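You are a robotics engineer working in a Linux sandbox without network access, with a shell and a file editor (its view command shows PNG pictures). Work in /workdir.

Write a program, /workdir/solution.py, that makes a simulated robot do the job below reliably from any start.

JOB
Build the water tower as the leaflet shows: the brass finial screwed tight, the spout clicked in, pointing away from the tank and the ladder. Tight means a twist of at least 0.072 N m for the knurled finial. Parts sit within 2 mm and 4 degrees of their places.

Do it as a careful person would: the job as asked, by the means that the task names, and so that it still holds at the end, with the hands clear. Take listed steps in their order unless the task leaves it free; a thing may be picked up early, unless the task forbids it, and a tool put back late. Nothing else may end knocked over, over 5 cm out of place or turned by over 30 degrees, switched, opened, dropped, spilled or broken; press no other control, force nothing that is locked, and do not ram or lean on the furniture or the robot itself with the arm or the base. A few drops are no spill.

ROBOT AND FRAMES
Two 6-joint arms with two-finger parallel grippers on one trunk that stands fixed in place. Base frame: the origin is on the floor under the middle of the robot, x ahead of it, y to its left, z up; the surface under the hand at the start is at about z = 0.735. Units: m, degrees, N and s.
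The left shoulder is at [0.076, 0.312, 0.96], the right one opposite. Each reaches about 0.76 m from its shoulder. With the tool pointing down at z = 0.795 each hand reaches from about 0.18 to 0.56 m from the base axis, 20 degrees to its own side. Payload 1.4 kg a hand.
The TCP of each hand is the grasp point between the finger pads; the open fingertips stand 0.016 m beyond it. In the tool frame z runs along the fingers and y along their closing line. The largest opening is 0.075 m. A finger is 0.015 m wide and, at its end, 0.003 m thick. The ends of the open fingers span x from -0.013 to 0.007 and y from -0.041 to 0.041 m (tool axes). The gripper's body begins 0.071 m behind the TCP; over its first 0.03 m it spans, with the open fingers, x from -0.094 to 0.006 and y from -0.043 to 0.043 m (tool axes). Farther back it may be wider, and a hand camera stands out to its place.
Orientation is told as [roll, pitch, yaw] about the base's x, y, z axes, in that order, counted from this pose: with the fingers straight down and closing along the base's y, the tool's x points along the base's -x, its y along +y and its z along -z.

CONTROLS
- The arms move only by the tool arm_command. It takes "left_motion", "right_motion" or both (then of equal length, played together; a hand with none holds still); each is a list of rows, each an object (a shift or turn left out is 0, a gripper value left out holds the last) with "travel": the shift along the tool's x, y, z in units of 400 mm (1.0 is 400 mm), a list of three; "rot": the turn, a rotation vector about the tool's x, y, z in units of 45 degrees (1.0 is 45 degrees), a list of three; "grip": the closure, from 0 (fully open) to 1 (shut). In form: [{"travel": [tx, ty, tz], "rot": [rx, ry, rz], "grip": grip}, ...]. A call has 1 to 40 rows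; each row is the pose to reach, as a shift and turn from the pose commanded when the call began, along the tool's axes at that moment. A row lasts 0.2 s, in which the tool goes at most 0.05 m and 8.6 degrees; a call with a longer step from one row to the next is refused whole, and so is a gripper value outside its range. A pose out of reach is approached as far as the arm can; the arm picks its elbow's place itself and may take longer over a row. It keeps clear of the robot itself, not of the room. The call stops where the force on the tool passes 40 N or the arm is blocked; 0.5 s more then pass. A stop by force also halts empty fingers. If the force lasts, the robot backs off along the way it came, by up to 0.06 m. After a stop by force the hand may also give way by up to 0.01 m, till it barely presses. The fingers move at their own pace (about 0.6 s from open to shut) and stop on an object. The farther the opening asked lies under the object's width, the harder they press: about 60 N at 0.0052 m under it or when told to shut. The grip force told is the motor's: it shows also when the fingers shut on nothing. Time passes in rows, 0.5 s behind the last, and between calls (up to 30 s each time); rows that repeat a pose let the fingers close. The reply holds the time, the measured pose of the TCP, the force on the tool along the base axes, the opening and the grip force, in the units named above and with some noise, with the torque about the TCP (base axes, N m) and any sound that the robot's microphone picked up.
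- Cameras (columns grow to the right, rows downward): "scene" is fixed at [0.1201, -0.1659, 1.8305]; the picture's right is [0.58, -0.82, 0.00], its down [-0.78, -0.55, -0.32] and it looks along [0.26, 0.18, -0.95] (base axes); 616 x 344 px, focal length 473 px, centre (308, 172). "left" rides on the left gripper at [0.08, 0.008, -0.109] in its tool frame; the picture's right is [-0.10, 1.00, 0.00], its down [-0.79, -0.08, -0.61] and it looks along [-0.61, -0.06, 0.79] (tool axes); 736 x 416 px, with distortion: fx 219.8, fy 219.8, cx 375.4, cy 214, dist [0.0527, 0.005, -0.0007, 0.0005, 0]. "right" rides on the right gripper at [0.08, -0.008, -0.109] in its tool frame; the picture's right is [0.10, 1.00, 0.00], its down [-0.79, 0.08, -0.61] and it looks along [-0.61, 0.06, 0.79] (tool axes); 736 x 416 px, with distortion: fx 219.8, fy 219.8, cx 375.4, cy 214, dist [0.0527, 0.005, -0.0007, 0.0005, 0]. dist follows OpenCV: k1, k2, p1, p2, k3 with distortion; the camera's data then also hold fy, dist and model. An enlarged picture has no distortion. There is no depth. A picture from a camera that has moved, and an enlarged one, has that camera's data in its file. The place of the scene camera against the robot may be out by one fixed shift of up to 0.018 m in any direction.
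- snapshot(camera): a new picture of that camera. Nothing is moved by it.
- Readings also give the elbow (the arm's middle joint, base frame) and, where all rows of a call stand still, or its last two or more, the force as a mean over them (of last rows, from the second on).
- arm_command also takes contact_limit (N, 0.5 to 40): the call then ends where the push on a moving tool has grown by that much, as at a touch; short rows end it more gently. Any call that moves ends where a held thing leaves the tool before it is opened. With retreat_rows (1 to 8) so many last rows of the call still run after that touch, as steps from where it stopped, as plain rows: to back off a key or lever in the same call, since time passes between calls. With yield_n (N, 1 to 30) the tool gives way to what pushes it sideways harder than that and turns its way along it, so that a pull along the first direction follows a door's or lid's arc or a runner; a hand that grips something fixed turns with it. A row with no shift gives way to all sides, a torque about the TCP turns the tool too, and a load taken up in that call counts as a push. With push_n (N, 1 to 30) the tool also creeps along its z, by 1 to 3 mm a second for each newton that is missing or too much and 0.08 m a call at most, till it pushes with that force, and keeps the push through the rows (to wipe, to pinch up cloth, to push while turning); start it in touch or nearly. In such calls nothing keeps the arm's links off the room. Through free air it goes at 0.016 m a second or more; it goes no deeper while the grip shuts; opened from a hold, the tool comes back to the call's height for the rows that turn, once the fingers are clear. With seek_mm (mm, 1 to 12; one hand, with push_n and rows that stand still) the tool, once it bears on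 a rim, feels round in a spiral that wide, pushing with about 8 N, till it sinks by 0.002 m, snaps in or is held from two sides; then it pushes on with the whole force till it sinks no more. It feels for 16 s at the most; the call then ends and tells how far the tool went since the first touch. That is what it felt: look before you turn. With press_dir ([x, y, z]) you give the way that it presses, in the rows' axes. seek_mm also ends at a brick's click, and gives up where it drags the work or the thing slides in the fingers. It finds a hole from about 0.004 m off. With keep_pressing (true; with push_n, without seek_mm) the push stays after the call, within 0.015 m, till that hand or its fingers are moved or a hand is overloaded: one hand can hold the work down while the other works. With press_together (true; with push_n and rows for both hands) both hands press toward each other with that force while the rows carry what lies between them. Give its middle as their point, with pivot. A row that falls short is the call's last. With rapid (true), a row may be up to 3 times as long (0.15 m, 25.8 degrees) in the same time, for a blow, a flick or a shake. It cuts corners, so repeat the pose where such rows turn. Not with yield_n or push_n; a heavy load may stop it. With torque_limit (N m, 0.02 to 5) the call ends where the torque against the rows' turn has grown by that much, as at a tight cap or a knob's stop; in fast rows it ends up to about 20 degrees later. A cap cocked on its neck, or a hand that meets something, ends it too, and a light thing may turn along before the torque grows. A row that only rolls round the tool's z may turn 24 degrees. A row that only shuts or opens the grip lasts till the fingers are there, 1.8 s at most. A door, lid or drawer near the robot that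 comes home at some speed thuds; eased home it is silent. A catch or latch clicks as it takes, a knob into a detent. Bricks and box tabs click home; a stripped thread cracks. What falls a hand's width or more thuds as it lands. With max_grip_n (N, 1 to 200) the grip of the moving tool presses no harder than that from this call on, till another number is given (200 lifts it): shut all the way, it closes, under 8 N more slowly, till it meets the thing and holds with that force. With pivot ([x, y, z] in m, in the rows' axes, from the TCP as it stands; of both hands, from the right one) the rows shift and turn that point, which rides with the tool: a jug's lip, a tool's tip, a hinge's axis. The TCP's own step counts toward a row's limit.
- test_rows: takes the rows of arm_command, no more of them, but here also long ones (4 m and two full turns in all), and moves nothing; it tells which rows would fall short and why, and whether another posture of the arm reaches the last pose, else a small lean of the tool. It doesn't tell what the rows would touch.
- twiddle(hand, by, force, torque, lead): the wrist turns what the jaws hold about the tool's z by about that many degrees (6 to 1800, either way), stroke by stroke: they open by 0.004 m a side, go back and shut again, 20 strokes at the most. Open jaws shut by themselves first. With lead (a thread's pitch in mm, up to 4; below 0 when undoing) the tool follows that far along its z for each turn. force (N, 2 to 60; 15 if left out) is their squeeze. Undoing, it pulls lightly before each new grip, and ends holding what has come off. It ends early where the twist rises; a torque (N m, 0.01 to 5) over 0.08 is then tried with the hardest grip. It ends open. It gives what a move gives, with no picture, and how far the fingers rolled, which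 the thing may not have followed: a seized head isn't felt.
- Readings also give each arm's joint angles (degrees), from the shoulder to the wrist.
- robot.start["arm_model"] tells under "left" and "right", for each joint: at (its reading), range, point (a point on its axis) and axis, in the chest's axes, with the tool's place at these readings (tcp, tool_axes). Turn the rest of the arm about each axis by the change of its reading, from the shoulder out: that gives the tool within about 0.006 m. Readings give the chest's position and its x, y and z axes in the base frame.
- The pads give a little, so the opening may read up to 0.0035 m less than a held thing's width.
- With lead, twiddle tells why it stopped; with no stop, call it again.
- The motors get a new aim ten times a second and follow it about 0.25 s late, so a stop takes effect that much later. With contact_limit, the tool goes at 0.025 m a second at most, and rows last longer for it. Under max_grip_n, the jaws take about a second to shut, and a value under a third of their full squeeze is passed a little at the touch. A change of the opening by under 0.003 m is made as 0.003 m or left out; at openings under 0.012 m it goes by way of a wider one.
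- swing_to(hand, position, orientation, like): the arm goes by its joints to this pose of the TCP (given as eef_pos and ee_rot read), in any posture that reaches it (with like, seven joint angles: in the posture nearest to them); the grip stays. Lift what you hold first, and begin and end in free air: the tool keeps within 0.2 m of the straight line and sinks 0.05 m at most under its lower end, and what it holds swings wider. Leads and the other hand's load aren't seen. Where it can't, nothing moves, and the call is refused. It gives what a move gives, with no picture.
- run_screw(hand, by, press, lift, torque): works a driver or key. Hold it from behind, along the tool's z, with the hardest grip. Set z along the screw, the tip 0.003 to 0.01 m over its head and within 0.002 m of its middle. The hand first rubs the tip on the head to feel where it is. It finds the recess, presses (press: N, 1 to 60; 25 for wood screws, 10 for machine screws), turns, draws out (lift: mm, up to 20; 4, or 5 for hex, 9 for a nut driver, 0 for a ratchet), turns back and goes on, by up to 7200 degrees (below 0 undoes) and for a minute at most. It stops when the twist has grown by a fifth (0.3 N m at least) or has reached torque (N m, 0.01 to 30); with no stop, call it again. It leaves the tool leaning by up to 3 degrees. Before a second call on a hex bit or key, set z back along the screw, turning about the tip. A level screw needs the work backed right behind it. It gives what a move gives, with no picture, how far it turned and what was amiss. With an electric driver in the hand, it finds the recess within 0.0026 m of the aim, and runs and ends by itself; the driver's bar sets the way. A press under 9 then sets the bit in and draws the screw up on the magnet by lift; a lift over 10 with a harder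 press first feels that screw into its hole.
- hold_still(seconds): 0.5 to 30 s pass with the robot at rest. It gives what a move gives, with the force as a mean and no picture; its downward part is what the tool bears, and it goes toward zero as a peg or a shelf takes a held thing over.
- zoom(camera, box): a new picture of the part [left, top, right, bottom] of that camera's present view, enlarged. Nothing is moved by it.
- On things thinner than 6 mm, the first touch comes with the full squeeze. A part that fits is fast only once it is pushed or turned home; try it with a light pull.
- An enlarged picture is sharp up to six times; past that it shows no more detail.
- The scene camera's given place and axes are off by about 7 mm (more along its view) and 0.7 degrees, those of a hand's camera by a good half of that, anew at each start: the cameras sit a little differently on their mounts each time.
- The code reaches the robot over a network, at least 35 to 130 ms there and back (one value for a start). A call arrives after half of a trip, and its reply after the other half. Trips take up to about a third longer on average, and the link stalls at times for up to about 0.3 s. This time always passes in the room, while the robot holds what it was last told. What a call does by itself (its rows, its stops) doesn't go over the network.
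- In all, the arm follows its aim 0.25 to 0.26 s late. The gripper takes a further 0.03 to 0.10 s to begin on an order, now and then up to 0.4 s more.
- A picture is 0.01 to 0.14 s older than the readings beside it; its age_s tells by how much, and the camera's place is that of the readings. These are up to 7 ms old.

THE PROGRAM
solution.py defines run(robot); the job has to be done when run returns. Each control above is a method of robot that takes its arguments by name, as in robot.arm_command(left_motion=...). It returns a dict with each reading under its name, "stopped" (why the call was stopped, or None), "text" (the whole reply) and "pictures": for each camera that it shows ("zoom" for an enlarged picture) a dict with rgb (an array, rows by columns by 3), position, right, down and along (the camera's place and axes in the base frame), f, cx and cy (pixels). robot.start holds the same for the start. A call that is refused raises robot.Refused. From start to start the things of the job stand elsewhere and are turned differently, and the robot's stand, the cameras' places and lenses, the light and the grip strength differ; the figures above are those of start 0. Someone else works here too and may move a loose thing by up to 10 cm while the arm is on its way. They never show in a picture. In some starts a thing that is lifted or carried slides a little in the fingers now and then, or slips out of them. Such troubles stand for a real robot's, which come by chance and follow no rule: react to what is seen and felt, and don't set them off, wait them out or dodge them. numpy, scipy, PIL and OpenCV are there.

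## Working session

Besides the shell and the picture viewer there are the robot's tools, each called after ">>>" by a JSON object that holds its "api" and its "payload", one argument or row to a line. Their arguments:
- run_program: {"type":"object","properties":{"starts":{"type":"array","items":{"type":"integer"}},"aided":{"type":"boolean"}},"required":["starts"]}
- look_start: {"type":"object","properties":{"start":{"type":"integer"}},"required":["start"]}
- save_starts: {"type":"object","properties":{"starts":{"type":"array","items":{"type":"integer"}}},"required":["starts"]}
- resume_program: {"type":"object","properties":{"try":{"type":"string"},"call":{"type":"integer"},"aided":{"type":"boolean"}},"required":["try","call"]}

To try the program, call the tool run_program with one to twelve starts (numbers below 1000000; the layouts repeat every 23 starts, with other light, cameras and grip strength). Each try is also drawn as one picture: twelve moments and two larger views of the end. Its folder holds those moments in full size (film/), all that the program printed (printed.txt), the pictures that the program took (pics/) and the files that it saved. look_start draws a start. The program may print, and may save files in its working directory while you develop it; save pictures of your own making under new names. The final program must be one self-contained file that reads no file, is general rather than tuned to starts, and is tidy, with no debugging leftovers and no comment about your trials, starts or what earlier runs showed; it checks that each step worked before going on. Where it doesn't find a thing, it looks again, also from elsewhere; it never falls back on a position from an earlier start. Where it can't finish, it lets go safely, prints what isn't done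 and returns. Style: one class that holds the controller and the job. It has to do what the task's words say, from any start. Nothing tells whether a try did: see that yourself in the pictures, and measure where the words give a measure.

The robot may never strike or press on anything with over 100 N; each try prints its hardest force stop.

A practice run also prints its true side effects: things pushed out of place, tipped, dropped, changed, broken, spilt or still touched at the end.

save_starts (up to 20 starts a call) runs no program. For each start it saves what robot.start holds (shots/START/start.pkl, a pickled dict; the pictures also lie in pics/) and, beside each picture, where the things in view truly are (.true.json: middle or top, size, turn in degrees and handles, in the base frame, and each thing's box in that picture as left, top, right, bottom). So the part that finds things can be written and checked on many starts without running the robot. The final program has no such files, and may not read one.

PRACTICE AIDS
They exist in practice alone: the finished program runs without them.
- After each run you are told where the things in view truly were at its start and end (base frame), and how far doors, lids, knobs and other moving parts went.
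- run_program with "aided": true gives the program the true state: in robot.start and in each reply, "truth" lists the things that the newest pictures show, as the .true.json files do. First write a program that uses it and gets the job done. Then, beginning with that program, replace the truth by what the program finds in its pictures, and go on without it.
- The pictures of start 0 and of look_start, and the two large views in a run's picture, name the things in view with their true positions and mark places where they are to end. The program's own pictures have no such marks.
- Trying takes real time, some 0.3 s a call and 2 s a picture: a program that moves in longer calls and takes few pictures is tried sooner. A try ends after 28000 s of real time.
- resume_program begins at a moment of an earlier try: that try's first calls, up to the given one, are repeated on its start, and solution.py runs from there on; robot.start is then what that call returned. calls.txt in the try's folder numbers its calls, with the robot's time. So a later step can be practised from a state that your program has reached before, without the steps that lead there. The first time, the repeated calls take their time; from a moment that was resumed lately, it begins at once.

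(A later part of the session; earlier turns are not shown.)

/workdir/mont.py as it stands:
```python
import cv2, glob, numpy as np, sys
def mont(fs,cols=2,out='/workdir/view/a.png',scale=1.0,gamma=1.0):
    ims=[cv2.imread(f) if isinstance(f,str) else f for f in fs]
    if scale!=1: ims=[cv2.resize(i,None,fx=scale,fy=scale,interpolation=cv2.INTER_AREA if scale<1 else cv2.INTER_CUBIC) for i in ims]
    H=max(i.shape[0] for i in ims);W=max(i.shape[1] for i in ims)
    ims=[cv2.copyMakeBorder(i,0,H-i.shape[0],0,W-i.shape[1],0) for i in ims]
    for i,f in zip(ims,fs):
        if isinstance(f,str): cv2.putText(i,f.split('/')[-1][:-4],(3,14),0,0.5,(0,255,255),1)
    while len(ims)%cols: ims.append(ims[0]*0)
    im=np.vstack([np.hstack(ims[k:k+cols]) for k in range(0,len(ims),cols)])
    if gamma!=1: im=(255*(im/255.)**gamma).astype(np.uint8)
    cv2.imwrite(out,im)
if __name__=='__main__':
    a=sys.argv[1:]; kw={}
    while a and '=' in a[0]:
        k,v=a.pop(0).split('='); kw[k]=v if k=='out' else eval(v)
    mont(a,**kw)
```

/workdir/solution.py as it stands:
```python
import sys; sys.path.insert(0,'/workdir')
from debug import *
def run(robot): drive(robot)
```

View /workdir/view/a.png

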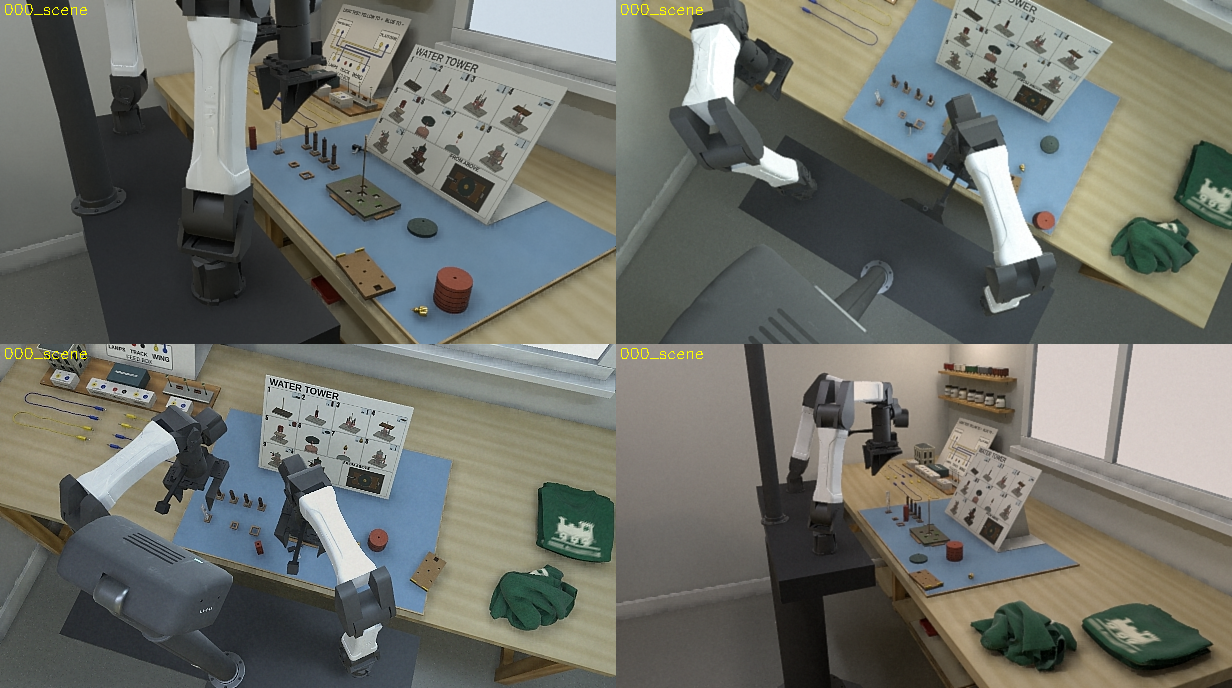

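```bash
cd /workdir && ls && wc -l src/*.py && cat build.py debug.py dev.py
```

```text
__pycache__
build.py
cal0.pkl
cal1.pkl
debug.py
dev.py
drv.py
exp1.py
exp2.py
exp3.py
eyes0.pkl
lib0.py
mont.py
offline.py
pics
resume.pkl
runs
shots
solution.py
src
src_bak2
src_bak3
start0
t1.py
t10.py
t11.py
t12.py
t13.py
t14.py
t15.py
t16.py
t17.py
t2.py
t20.py
t21.py
t22.py
t23.py
t24.py
t25.py
t26.py
t3.py
t4.py
t5.py
t6.py
t7.py
t8.py
t9.py
view
    11 src/00_head.py
    93 src/a_geom.py
   150 src/b_shape.py
   175 src/c_vision.py
   128 src/d_arm.py
    62 src/e_models.py
   233 src/f_plan.py
   137 src/g_find.py
   262 src/h1_motion.py
   128 src/h2_look.py
    91 src/h3_plan.py
   263 src/h4_handle.py
    92 src/h5_fasten.py
    53 src/h6_job.py
  1878 total
import glob,os
def source():
    out=''
    for f in sorted(glob.glob('/workdir/src/*.py')):
        t=open(f).read().strip('\n')+'\n'
        out+=('' if not out else '\n' if t.startswith(' ') or '00_head' in last else '\n\n')+t; last=f
    return out
if __name__=='__main__': open('/workdir/solution.py','w').write(source())
from dev import *
import dev, traceback
from offline import desc, true_pose
LOG=[]
class Tap:
    "records the robot's calls"
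    def __init__(s,robot): s.r=robot; s.start=robot.start; s.Refused=robot.Refused; s.n=0; s.last=robot.start; s.pics=0
    def __getattr__(s,name):
        def call(**kw):
            r=getattr(s.r,name)(**kw); s.n+=1
            if name in('snapshot','zoom'): s.pics+=1
            else: s.last=r
            if r.get('truth'): s.truth=r['truth']
            for l in r['text'].split('\n'):
                if any(w in l.lower() for w in('sound','click','thud','crack','hear')): print('   SOUND',s.n,l[:200])
            return r
        return call
_fit=dev.fit
CUR=SimpleNamespace(b=None,k=0,f=None)
def say(*a):
    CUR.f.write(f'[{CUR.b.robot.n}] '+' '.join(str(x) for x in a)+'\n'); CUR.f.flush()
def tapfit(views,things,centre,cov,blockers=(),**kw):
    f=_fit(views,things,centre,cov,blockers,**kw)
    if CUR.b is not None:
        who=[fr.name for fr in traceback.extract_stack()[:-1] if fr.name!='fit_part' and not fr.name.startswith('<')][-1]
        say('  fit',who,f'{f.share:.2f}/{f.count}',(f.step/U6).round(1),'sd',(np.sqrt(np.diag(f.cov))/U6).round(1))
        if who not in('look','identify') or (who=='look')==(f.share<0.5):
          for v,e in views:
            im=draw(v,e,[(b,f.motion@p) for b,p in things],blockers)
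            cv2.putText(im,f'{f.share:.2f}',(3,34),0,0.5,(0,255,255),1)
            CUR.k+=1; cv2.imwrite(f'fits/{CUR.b.robot.n:04d}_{CUR.k:03d}_{who}.jpg',im,[1,88])
    return f
dev.fit=tapfit
def ps(T): return f"({T[0,3]*1000:.1f},{T[1,3]*1000:.1f},{T[2,3]*1000:.1f};t{angle(T[:3,2],EZ):.1f},y{heading(T[:3,0]):.1f})"
class Dbg(TowerBuilder):
    def __init__(s,robot):
        os.makedirs('fits',exist_ok=True); os.makedirs('states',exist_ok=True); CUR.f=open('log.txt','w')
        if 'arm_model' in robot.start and robot.start['clock']==0 or not os.path.exists('/workdir/resume.pkl'):
            super().__init__(Tap(robot))
        else:
            s.__dict__.update(pickle.load(open('/workdir/resume.pkl','rb'))); s.robot=Tap(robot); s.robot.n=s.calls
            for p in s.parts:
                p.kind=KINDS[p.kind]
                if not hasattr(p,'fast'): p.fast=p.kind.name not in('finial','spout')
            s.__dict__.setdefault('clicks',0)
        CUR.b=s
    def save(s,tag):
        d={k:v for k,v in s.__dict__.items() if k!='robot'}; d['calls']=s.robot.n
        for p in s.parts: p.kind=p.kind.name
        pickle.dump(d,open(f'states/{s.robot.n:04d}_{tag}.pkl','wb'))
        for p in s.parts: p.kind=KINDS[p.kind]
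    def play(s,hand,aims,**kw):
        who=[fr.name for fr in traceback.extract_stack()[:-1] if fr.name not in('glide','play') and not fr.name.startswith('<')][-1]
        try: return super().play(hand,aims,**kw)
        finally:
            LOG.append((hand.name,backward(hand.links,hand.aim[None])[0],hand.q,hand.force,hand.torque))
            say(who,hand.name[0],f'n{len(aims)} lag',(gap(hand.aim,hand.read)/U6).round(1),'F',hand.force,f'w{hand.width*1000:.1f}',('part '+ps(s.held_pose(hand))) if hand.part else 'tcp '+str((s.tool(hand)[:3,3]/MM).round(1)))
    def plan(s,part,relays=False):
        t=time.time(); r=super().plan(part,relays)
        if not relays: say('PLAN',part.kind.name,r[0].name,'put' if r[0].part else 'take',desc(r[2]),ps(r[1].pose),f'w{r[3]*1000:.0f} {time.time()-t:.1f}s')
        return r
    def report(s,tag):
        print(tag,'calls',s.robot.n,'pics',s.robot.pics,'clock',s.robot.last['clock'],'O',(-s.stand[:3,3]).round(3))
        print(' '.join(f'{p.kind.name}'+('*' if p.fitted else '')+('?' if p.pose is None else ps(p.pose)) for p in s.parts))
    def advance(s,part):
        s.save(part.kind.name); s.moves=getattr(s,'moves',0)+1
        try: super().advance(part)
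        except RuntimeError as e:
            say('SETBACK',part.kind.name,e,[f.name for f in traceback.extract_tb(e.__traceback__)][1:]); print(f'[{s.robot.n}]',part.kind.name,end=' ')
            s.setbacks=getattr(s,'setbacks',0)+1
            if s.setbacks>LIMIT[0]: raise KeyError('too many setbacks: '+str(e))
            raise
    def slide_in(s,*a,**k): s.tries=getattr(s,'tries',0)+1; return super().slide_in(*a,**k)
    def install(s,part):
        s.tries=s.moves=0; n=s.robot.n
        try: super().install(part)
        finally: s.__dict__.setdefault('story',[]).append(f'{part.kind.name}:{s.moves}m/{s.tries}t@{s.robot.n}')
    def stroke(s,hand,tools,squeeze):
        r=super().stroke(hand,tools,squeeze); say('STROKE',f'z{s.named("finial").pose[2,3]/MM:.2f}',len(tools),squeeze,r); return r
LIMIT=[5]
def drive(robot,cls=None,upto=11):
    b=(cls or Dbg)(robot)
    try:
        if not hasattr(b,'calls'): b.survey()
        for p in b.parts[:upto]:
            if not p.fitted: b.install(p)
        b.save('built')
        for h in b.hands.values(): b.park(h)
    except Exception: traceback.print_exc(limit=-3,file=sys.stdout)
    b.save('end'); print(*getattr(b,'story',[])); b.report('end')
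import glob, pickle, sys, os, time, json
from build import source
import linecache
_S=source(); linecache.cache['<all>']=(len(_S),None,_S.splitlines(True),'<all>'); exec(compile(_S,'<all>','exec'),globals())
from mont import mont
np.set_printoptions(precision=3,suppress=True,linewidth=170)
def draw(view,eye,things,blockers=(),scale=1,col=(0,255,0),im=None,crop=None,gamma=0.75):
    if im is None:
        im=(255*(np.clip(view.image[...,::-1],0,255)/255)**gamma).astype(np.uint8)
        im=cv2.resize(im,None,fx=scale,fy=scale,interpolation=cv2.INTER_CUBIC)
    e=outline(view,eye,things,blockers,limit=1500,spacing=5/scale)
    for u in e.pixels:
        c=(u+0.5)*scale-0.5
        if scale>1: cv2.circle(im,(int(round(c[0]*16)),int(round(c[1]*16))),12,col,-1,cv2.LINE_AA,4)
        else: im[int(round(c[1])),int(round(c[0]))]=col
    if crop is not None and len(e.pixels):
        lo=np.maximum((e.pixels.min(0)-crop)*scale,0).astype(int); hi=((e.pixels.max(0)+crop)*scale).astype(int)
        im=im[lo[1]:hi[1],lo[0]:hi[0]]
    return im
def fitcam(views,eye,things,cov,blockers=(),**kw):
    f=fit([(v,eye) for v in views],things,eye[:3,3],cov,blockers,**kw)
    return inv(f.motion)@eye,f
def ortho(view,eye,frame,xr,yr,res,grid=10,gamma=0.7):
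    "rectified picture of plane z=0 of frame; mm"
    xs=np.arange(xr[0],xr[1],res);ys=np.arange(yr[0],yr[1],res)
    X,Y=np.meshgrid(xs,ys); P=np.stack([X,Y,0*X],-1)*MM
    im=sample(view.image,project(view,carry(inv(eye)@frame,P)))
    im=(255*(np.clip(im[...,::-1],0,255)/255)**gamma).astype(np.uint8).copy()
    o=im.copy()
    for g in range(int(np.ceil(xr[0]/grid))*grid,int(xr[1]),grid):
        c=int(round((g-xr[0])/res)); cv2.line(o,(c,0),(c,len(ys)),(255,255,255),1); cv2.putText(im,str(g),(c+1,10),0,0.33,(0,0,255),1)
    for g in range(int(np.ceil(yr[0]/grid))*grid,int(yr[1]),grid):
        c=int(round((g-yr[0])/res)); cv2.line(o,(0,c),(len(xs),c),(255,255,255),1); cv2.putText(im,str(g),(1,c-1),0,0.33,(0,0,255),1)
    return cv2.addWeighted(im,0.72,o,0.28,0)
from scipy.spatial import cKDTree
def bundle(build,par,free,views,eyes,covs=None,iters=5,blockers=None,verbose=True,share=None):
    """build(par)->things. views: list of lists of pictures sharing an eye. Fits params and the eyes."""
    par=dict(par); eyes=[e.copy() for e in eyes]; eyes0=[e.copy() for e in eyes]
    for it in range(iters):
        TH=build(par); ALT=[build({**par,k:par[k]+0.05}) for k in free]
        n=len(free); N=n+6*len(eyes); H=np.eye(N)*1e-6; g=np.zeros(N); H[:n,:n]+=np.eye(n)*0.5; ss=[]
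        for j,(vs,eye) in enumerate(zip(views,eyes)):
            bl=blockers(j,eye) if blockers else ()
            for v in vs:
                th,alt=(TH[v.key],[a[v.key] for a in ALT]) if isinstance(TH,dict) else (TH,ALT)
                e=outline(v,eye,th,bl,limit=900,spacing=2)
                if len(e.points)<5: continue
                w,s=edge_candidates(v,e,8)
                wd=max(0.8,3*0.6**it)
                lk=s*np.exp(-0.5*(w/wd)**2); k=lk.argmax(1); r=w[np.arange(len(k)),k]; wt=lk.max(1)
                Jm=np.zeros((len(r),N)); Jm[:,n+6*j:n+6*j+6]=-edge_rates(v,eye,e,eye[:3,3])[:,:6]
                P0=np.vstack([carry(f,b.points) for b,f in th]); idx=cKDTree(P0).query(e.points)[1]
                for a,t2 in enumerate(alt):
                    P1=np.vstack([carry(f,b.points) for b,f in t2])
                    if len(P1)==len(P0): Q=P1[idx]
                    else:
                        T0=np.vstack([b.tangents@f[:3,:3].T for b,f in th])[idx]; T1=np.vstack([b.tangents@f[:3,:3].T for b,f in t2])
                        i2=cKDTree(np.c_[P1,np.abs(T1)*0.005]).query(np.c_[e.points,np.abs(T0)*0.005])[1]; Q=P1[i2]
                        d=Q-e.points; Q=Q-T0*(d*T0).sum(1)[:,None]
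                    Jm[:,a]=((project(v,carry(inv(eye),Q))-e.pixels)*e.normals).sum(1)/0.05
                H+=Jm.T@(Jm*wt[:,None]); g+=Jm.T@(wt*r); ss.append((round(float((wt>0.25).mean()),2),round(float(np.sqrt((wt*r*r).sum()/wt.sum())),2)))
            c=spread(8,3) if covs is None else covs[j]
            sl=slice(n+6*j,n+6*j+6); K=np.linalg.inv(c); H[sl,sl]+=K; g[sl]+=K@gap(eye,eyes0[j])
        d=np.linalg.solve(H,g); C=np.linalg.inv(H)
        for a,k in enumerate(free): par[k]+=d[a]
        eyes=[nudge(e,d[n+6*j:n+6*j+6]) for j,e in enumerate(eyes)]
    if verbose:
        print(' '.join(f'{k}={par[k]:.2f}({np.sqrt(C[a,a]):.2f})' for a,k in enumerate(free))); print(ss)
    return par,eyes
U6=np.array([MM,MM,MM,DEG,DEG,DEG])
NAMES={'boarded pipe shaft':'shaft','timber leg':'leg','plank deck':'deck','stave tank':'tank','conical roof':'roof','ladder':'ladder','knurled finial':'finial','filler spout':'spout'}
def truth_of(i):
    t={}
    for c in ('scene','left','right'):
        for th in json.load(open(f'/workdir/shots/{i}/pics/000_{c}.true.json'))['things']:
            if th['name'] in NAMES: t[(NAMES[th['name']],tuple(th['centre']))]=th
    lad=[c for (n,c) in t if n=='ladder'][0]
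    O=np.array([lad[0]+0.055,lad[1]-0.3,0.744])
    return O,[(n,np.array(c)-O,th['yaw'],th['tilt']) for (n,c),th in t.items()]
```

```bash
cd /workdir && cat src/00_head.py src/a_geom.py src/b_shape.py
```

```text
"""Builds the water tower kit with two arms, steering every step by fitting part models to camera pictures."""

import itertools
from types import SimpleNamespace

import cv2
import numpy as np
from scipy.linalg import block_diag
from scipy.ndimage import minimum_filter1d
from scipy.spatial import ConvexHull
from scipy.spatial.transform import Rotation
# ---------------------------------------------------------------- rigid motions

MM = 0.001
DEG = np.pi / 180
EX, EY, EZ = np.eye(3)
DOWN = np.diag([-1.0, 1.0, -1.0])


def rot(vector):
    """Rotation matrix of a rotation vector."""
    return cv2.Rodrigues(np.asarray(vector, float).reshape(3))[0]


def rotvec(matrix):
    """Rotation vector of a rotation matrix."""
    return Rotation.from_matrix(matrix).as_rotvec()


def pose(rotation=None, position=(0, 0, 0)):
    out = np.eye(4)
    if rotation is not None:
        out[:3, :3] = rotation
    out[:3, 3] = position
    return out


def shift(x=0.0, y=0.0, z=0.0):
    return pose(None, (x, y, z))


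def spin(axis, degrees):
    return pose(rot(np.asarray(axis) * degrees * DEG))


def inv(frame):
    return pose(frame[:3, :3].T, -frame[:3, :3].T @ frame[:3, 3])


def carry(frame, points):
    return np.asarray(points) @ frame[:3, :3].T + frame[:3, 3]


def unit(vector):
    return vector / np.maximum(np.linalg.norm(vector, axis=-1, keepdims=True), 1e-12)


def square_up(matrix):
    u, _, v = np.linalg.svd(matrix)
    return u @ v


def nudge(frame, step):
    """The frame shifted by step[:3] and turned about its origin by step[3:], along its parent's axes."""
    return pose(rot(step[3:]) @ frame[:3, :3], frame[:3, 3] + step[:3])


def gap(frame, target):
    """The step that nudges the frame onto the target."""
    return np.r_[target[:3, 3] - frame[:3, 3], rotvec(target[:3, :3] @ frame[:3, :3].T)]


def skew(v):
    return np.array([[0, -v[2], v[1]], [v[2], 0, -v[0]], [-v[1], v[0], 0]])


def spread(mm, degrees, axes=None):
    """Covariance of a step with these standard deviations, along the given axes."""
    cov = np.diag(np.r_[np.ones(3) * mm * MM, np.ones(3) * degrees * DEG] ** 2)
    return cov if axes is None else turn_cov(cov, axes)


def turn_cov(cov, rotation):
    both = np.kron(np.eye(2), rotation)
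    return both @ cov @ both.T


def lever(arm):
    """Maps a step of a frame to the step of a point fixed to it at this distance."""
    out = np.eye(6)
    out[:3, 3:] = -skew(arm)
    return out


def wrap(degrees, period=360.0):
    return (degrees + period / 2) % period - period / 2


def heading(vector):
    return np.arctan2(vector[1], vector[0]) / DEG


def angle(a, b):
    return np.arccos(np.clip(unit(a) @ unit(b), -1, 1)) / DEG
# ---------------------------------------------------------------- shapes
# A piece is a convex solid (with optional convex pockets) and its edges. Sizes are given in millimetres.

def piece(planes, corners, edges, paint, pockets=()):
    corners = np.asarray(corners, float)
    middle = (corners.min(0) + corners.max(0)) / 2
    return SimpleNamespace(planes=np.asarray(planes, float), corners=corners, edges=edges, paint=paint,
                           pockets=list(pockets), middle=middle,
                           radius=np.linalg.norm(corners - middle, axis=1).max())


def hull(points, paint, drawn=True):
    """Convex hull of the points. An edge is (start, end, one face's normal, the other's, is a crease)."""
    points = np.asarray(points, float) * MM
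    solid = ConvexHull(points)
    edges = []
    for i, others in enumerate(solid.neighbors if drawn else []):
        for j in others[others > i]:
            one, other = solid.equations[i, :3], solid.equations[j, :3]
            if one @ other < 0.99999:
                a, b = np.intersect1d(solid.simplices[i], solid.simplices[j])
                edges.append((points[a], points[b], one, other, one @ other < 0.8))
    return piece(np.unique(solid.equations.round(8), axis=0), points[solid.vertices], edges, paint)


def block(x, y, z, paint, pockets=(), drawn=True):
    """A box over these ranges (a single number is a width about zero), with pockets sunk into its top."""
    spans = [(-s / 2, s / 2) if np.isscalar(s) else s for s in (x, y, z)]
    out = hull(list(itertools.product(*spans)), paint, drawn)
    top = spans[2][1]
    for px, py, wx, wy, floor in pockets:
        ranges = (px - wx / 2, px + wx / 2), (py - wy / 2, py + wy / 2)
        out.pockets.append(block(*ranges, (floor - 0.3, top + 1), paint, drawn=False).planes)
        for a, b, one, other, _ in block(*ranges, (floor, top), paint).edges:
            if max(one[2], other[2]) > 0.5:
                out.edges.append((a, b, EZ, EZ, True))
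            elif min(one[2], other[2]) < -0.5 and floor > spans[2][0] - 0.01:
                wall = -(one if abs(one[2]) < 0.5 else other)
                out.edges.append((a, b, wall, wall, True))
    return out


def turned(profile, paint, sides=32, frame=None):
    """Pieces of a body of revolution about z; the profile lists (radius, height) from the foot up."""
    profile = np.array([(0, profile[0][1]), *profile, (0, profile[-1][1])], float)
    turns = np.arange(sides + 1) * 2 * np.pi / sides
    rays = np.c_[np.cos(turns), np.sin(turns), 0 * turns] * 2 / (1 + np.cos(np.pi / sides))
    slopes = unit(np.diff(profile, axis=0)[:, ::-1] * (1, -1))
    faces = [unit(rays[:-1] + rays[1:]) * s[0] + EZ * s[1] for s in slopes]
    rings = [rays * r + EZ * z for r, z in profile]
    pieces, edges = [], []
    for k in range(1, len(profile) - 1):
        crease = slopes[k - 1] @ slopes[k] < 0.8
        edges += [(rings[k][i] * MM, rings[k][i + 1] * MM, faces[k - 1][i], faces[k][i], crease) for i in range(sides)]
        if profile[k + 1, 1] != profile[k, 1]:
            edges += [(rings[k][i] * MM, rings[k + 1][i] * MM, faces[k][i - 1], faces[k][i], False) for i in range(sides)]
            pieces.append(hull(np.vstack([rings[k], rings[k + 1]]), paint, drawn=False))
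    pieces[0].edges = edges
    return pieces if frame is None else [moved(p, frame) for p in pieces]


def tube(start, end, radius, paint):
    axis = np.subtract(end, start).astype(float)
    across = unit(np.cross(axis, EY if abs(unit(axis)[1]) < 0.9 else EX))
    frame = pose(np.c_[across, np.cross(unit(axis), across), unit(axis)], np.multiply(start, MM))
    return turned([(radius, 0), (radius, np.linalg.norm(axis))], paint, 16, frame)


def moved(part, frame):
    def planes(p):
        normals = p[:, :3] @ frame[:3, :3].T
        return np.c_[normals, p[:, 3] - normals @ frame[:3, 3]]
    edges = [(carry(frame, a), carry(frame, b), frame[:3, :3] @ m, frame[:3, :3] @ n, crease)
             for a, b, m, n, crease in part.edges]
    return piece(planes(part.planes), carry(frame, part.corners), edges, part.paint, map(planes, part.pockets))


def ring(radius, height, sides=16):
    """Edges of a circle drawn on an upward face."""
    turns = np.arange(sides + 1) * 2 * np.pi / sides
    points = np.c_[radius * np.cos(turns), radius * np.sin(turns), height + 0 * turns] * MM
    return [(a, b, EZ, EZ, True) for a, b in zip(points, points[1:])]


def shape(pieces, marks=(), spacing=1.0):
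    """A thing's pieces together with points spaced along all its edges."""
    rows, paints = [], []
    for edges, paint in [(p.edges, p.paint) for p in pieces] + [(marks, "any")]:
        for a, b, one, other, crease in edges:
            length = np.linalg.norm(b - a)
            count = max(1, min(int(length / (spacing * MM)), 90))
            along = (np.arange(count)[:, None] + 0.5) / count
            rest = np.r_[unit(b - a), one, other, crease, length / count]
            rows.append(np.c_[a + along * (b - a), np.tile(rest, (count, 1))])
            paints += [paint] * count
    rows = np.vstack(rows)
    corners = np.vstack([p.corners for p in pieces])
    return SimpleNamespace(pieces=pieces, points=rows[:, :3], tangents=rows[:, 3:6], one=rows[:, 6:9],
                           other=rows[:, 9:12], crease=rows[:, 12] > 0, lengths=rows[:, 13],
                           paints=np.array(paints), corners=corners, middle=(corners.min(0) + corners.max(0)) / 2)


def skin(body):
    """Points spread over a shape's edges and flat tops, for clearance checks."""
    points = [body.corners, body.points]
    for part in body.pieces:
        low, high = part.corners.min(0), part.corners.max(0)
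        grid = np.mgrid[low[0]:high[0]:5 * MM, low[1]:high[1]:5 * MM].reshape(2, -1).T
        for height in (low[2], high[2]):
            layer = np.c_[grid, np.full(len(grid), height)]
            points.append(layer[depth_outside(part.planes, layer) < 1e-6])
    points = np.vstack(points)
    return points[np.unique(np.floor(points / (3 * MM)), axis=0, return_index=True)[1]]


def depth_outside(planes, points):
    """A lower bound on the distance of points from a convex solid; negative inside."""
    return (points @ planes[:, :3].T + planes[:, 3]).max(-1)


def span_inside(planes, eye, rays, shrink=0.0):
    """The stretch of each ray (0 at the eye, 1 at its end) that lies inside a convex solid."""
    start = planes[:, :3] @ eye + planes[:, 3] + shrink
    rate = rays @ planes[:, :3].T
    rate[np.abs(rate) < 1e-12] = 1e-12
    hits = -start / rate
    return np.where(rate < 0, hits, 0).max(1), np.minimum(np.where(rate > 0, hits, 1).min(1), 1)


def hidden(points, eye, things):
    """Which points are hidden from the eye by the things, each a (shape, pose, margin)."""
    out = np.zeros(len(points), bool)
    for body, frame, margin in things:
        back = inv(frame)
        origin = carry(back, eye)
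        rays = carry(back, points) - origin
        squares = (rays ** 2).sum(1)
        for part in body.pieces:
            toward = part.middle - origin
            reach = np.clip(rays @ toward / squares, 0, 1)
            near = toward @ toward - 2 * reach * (rays @ toward) + reach ** 2 * squares
            near = np.flatnonzero(~out & (near < (part.radius + margin) ** 2))
            if len(near):
                enter, leave = span_inside(part.planes, origin, rays[near], 0.06 * MM - margin)
                blocked = enter < leave
                for pocket in part.pockets:
                    first, last = span_inside(pocket, origin, rays[near], -0.1 * MM - margin)
                    blocked &= ~((first <= enter) & (last >= leave))
                out[near[blocked]] = True
    return out
```

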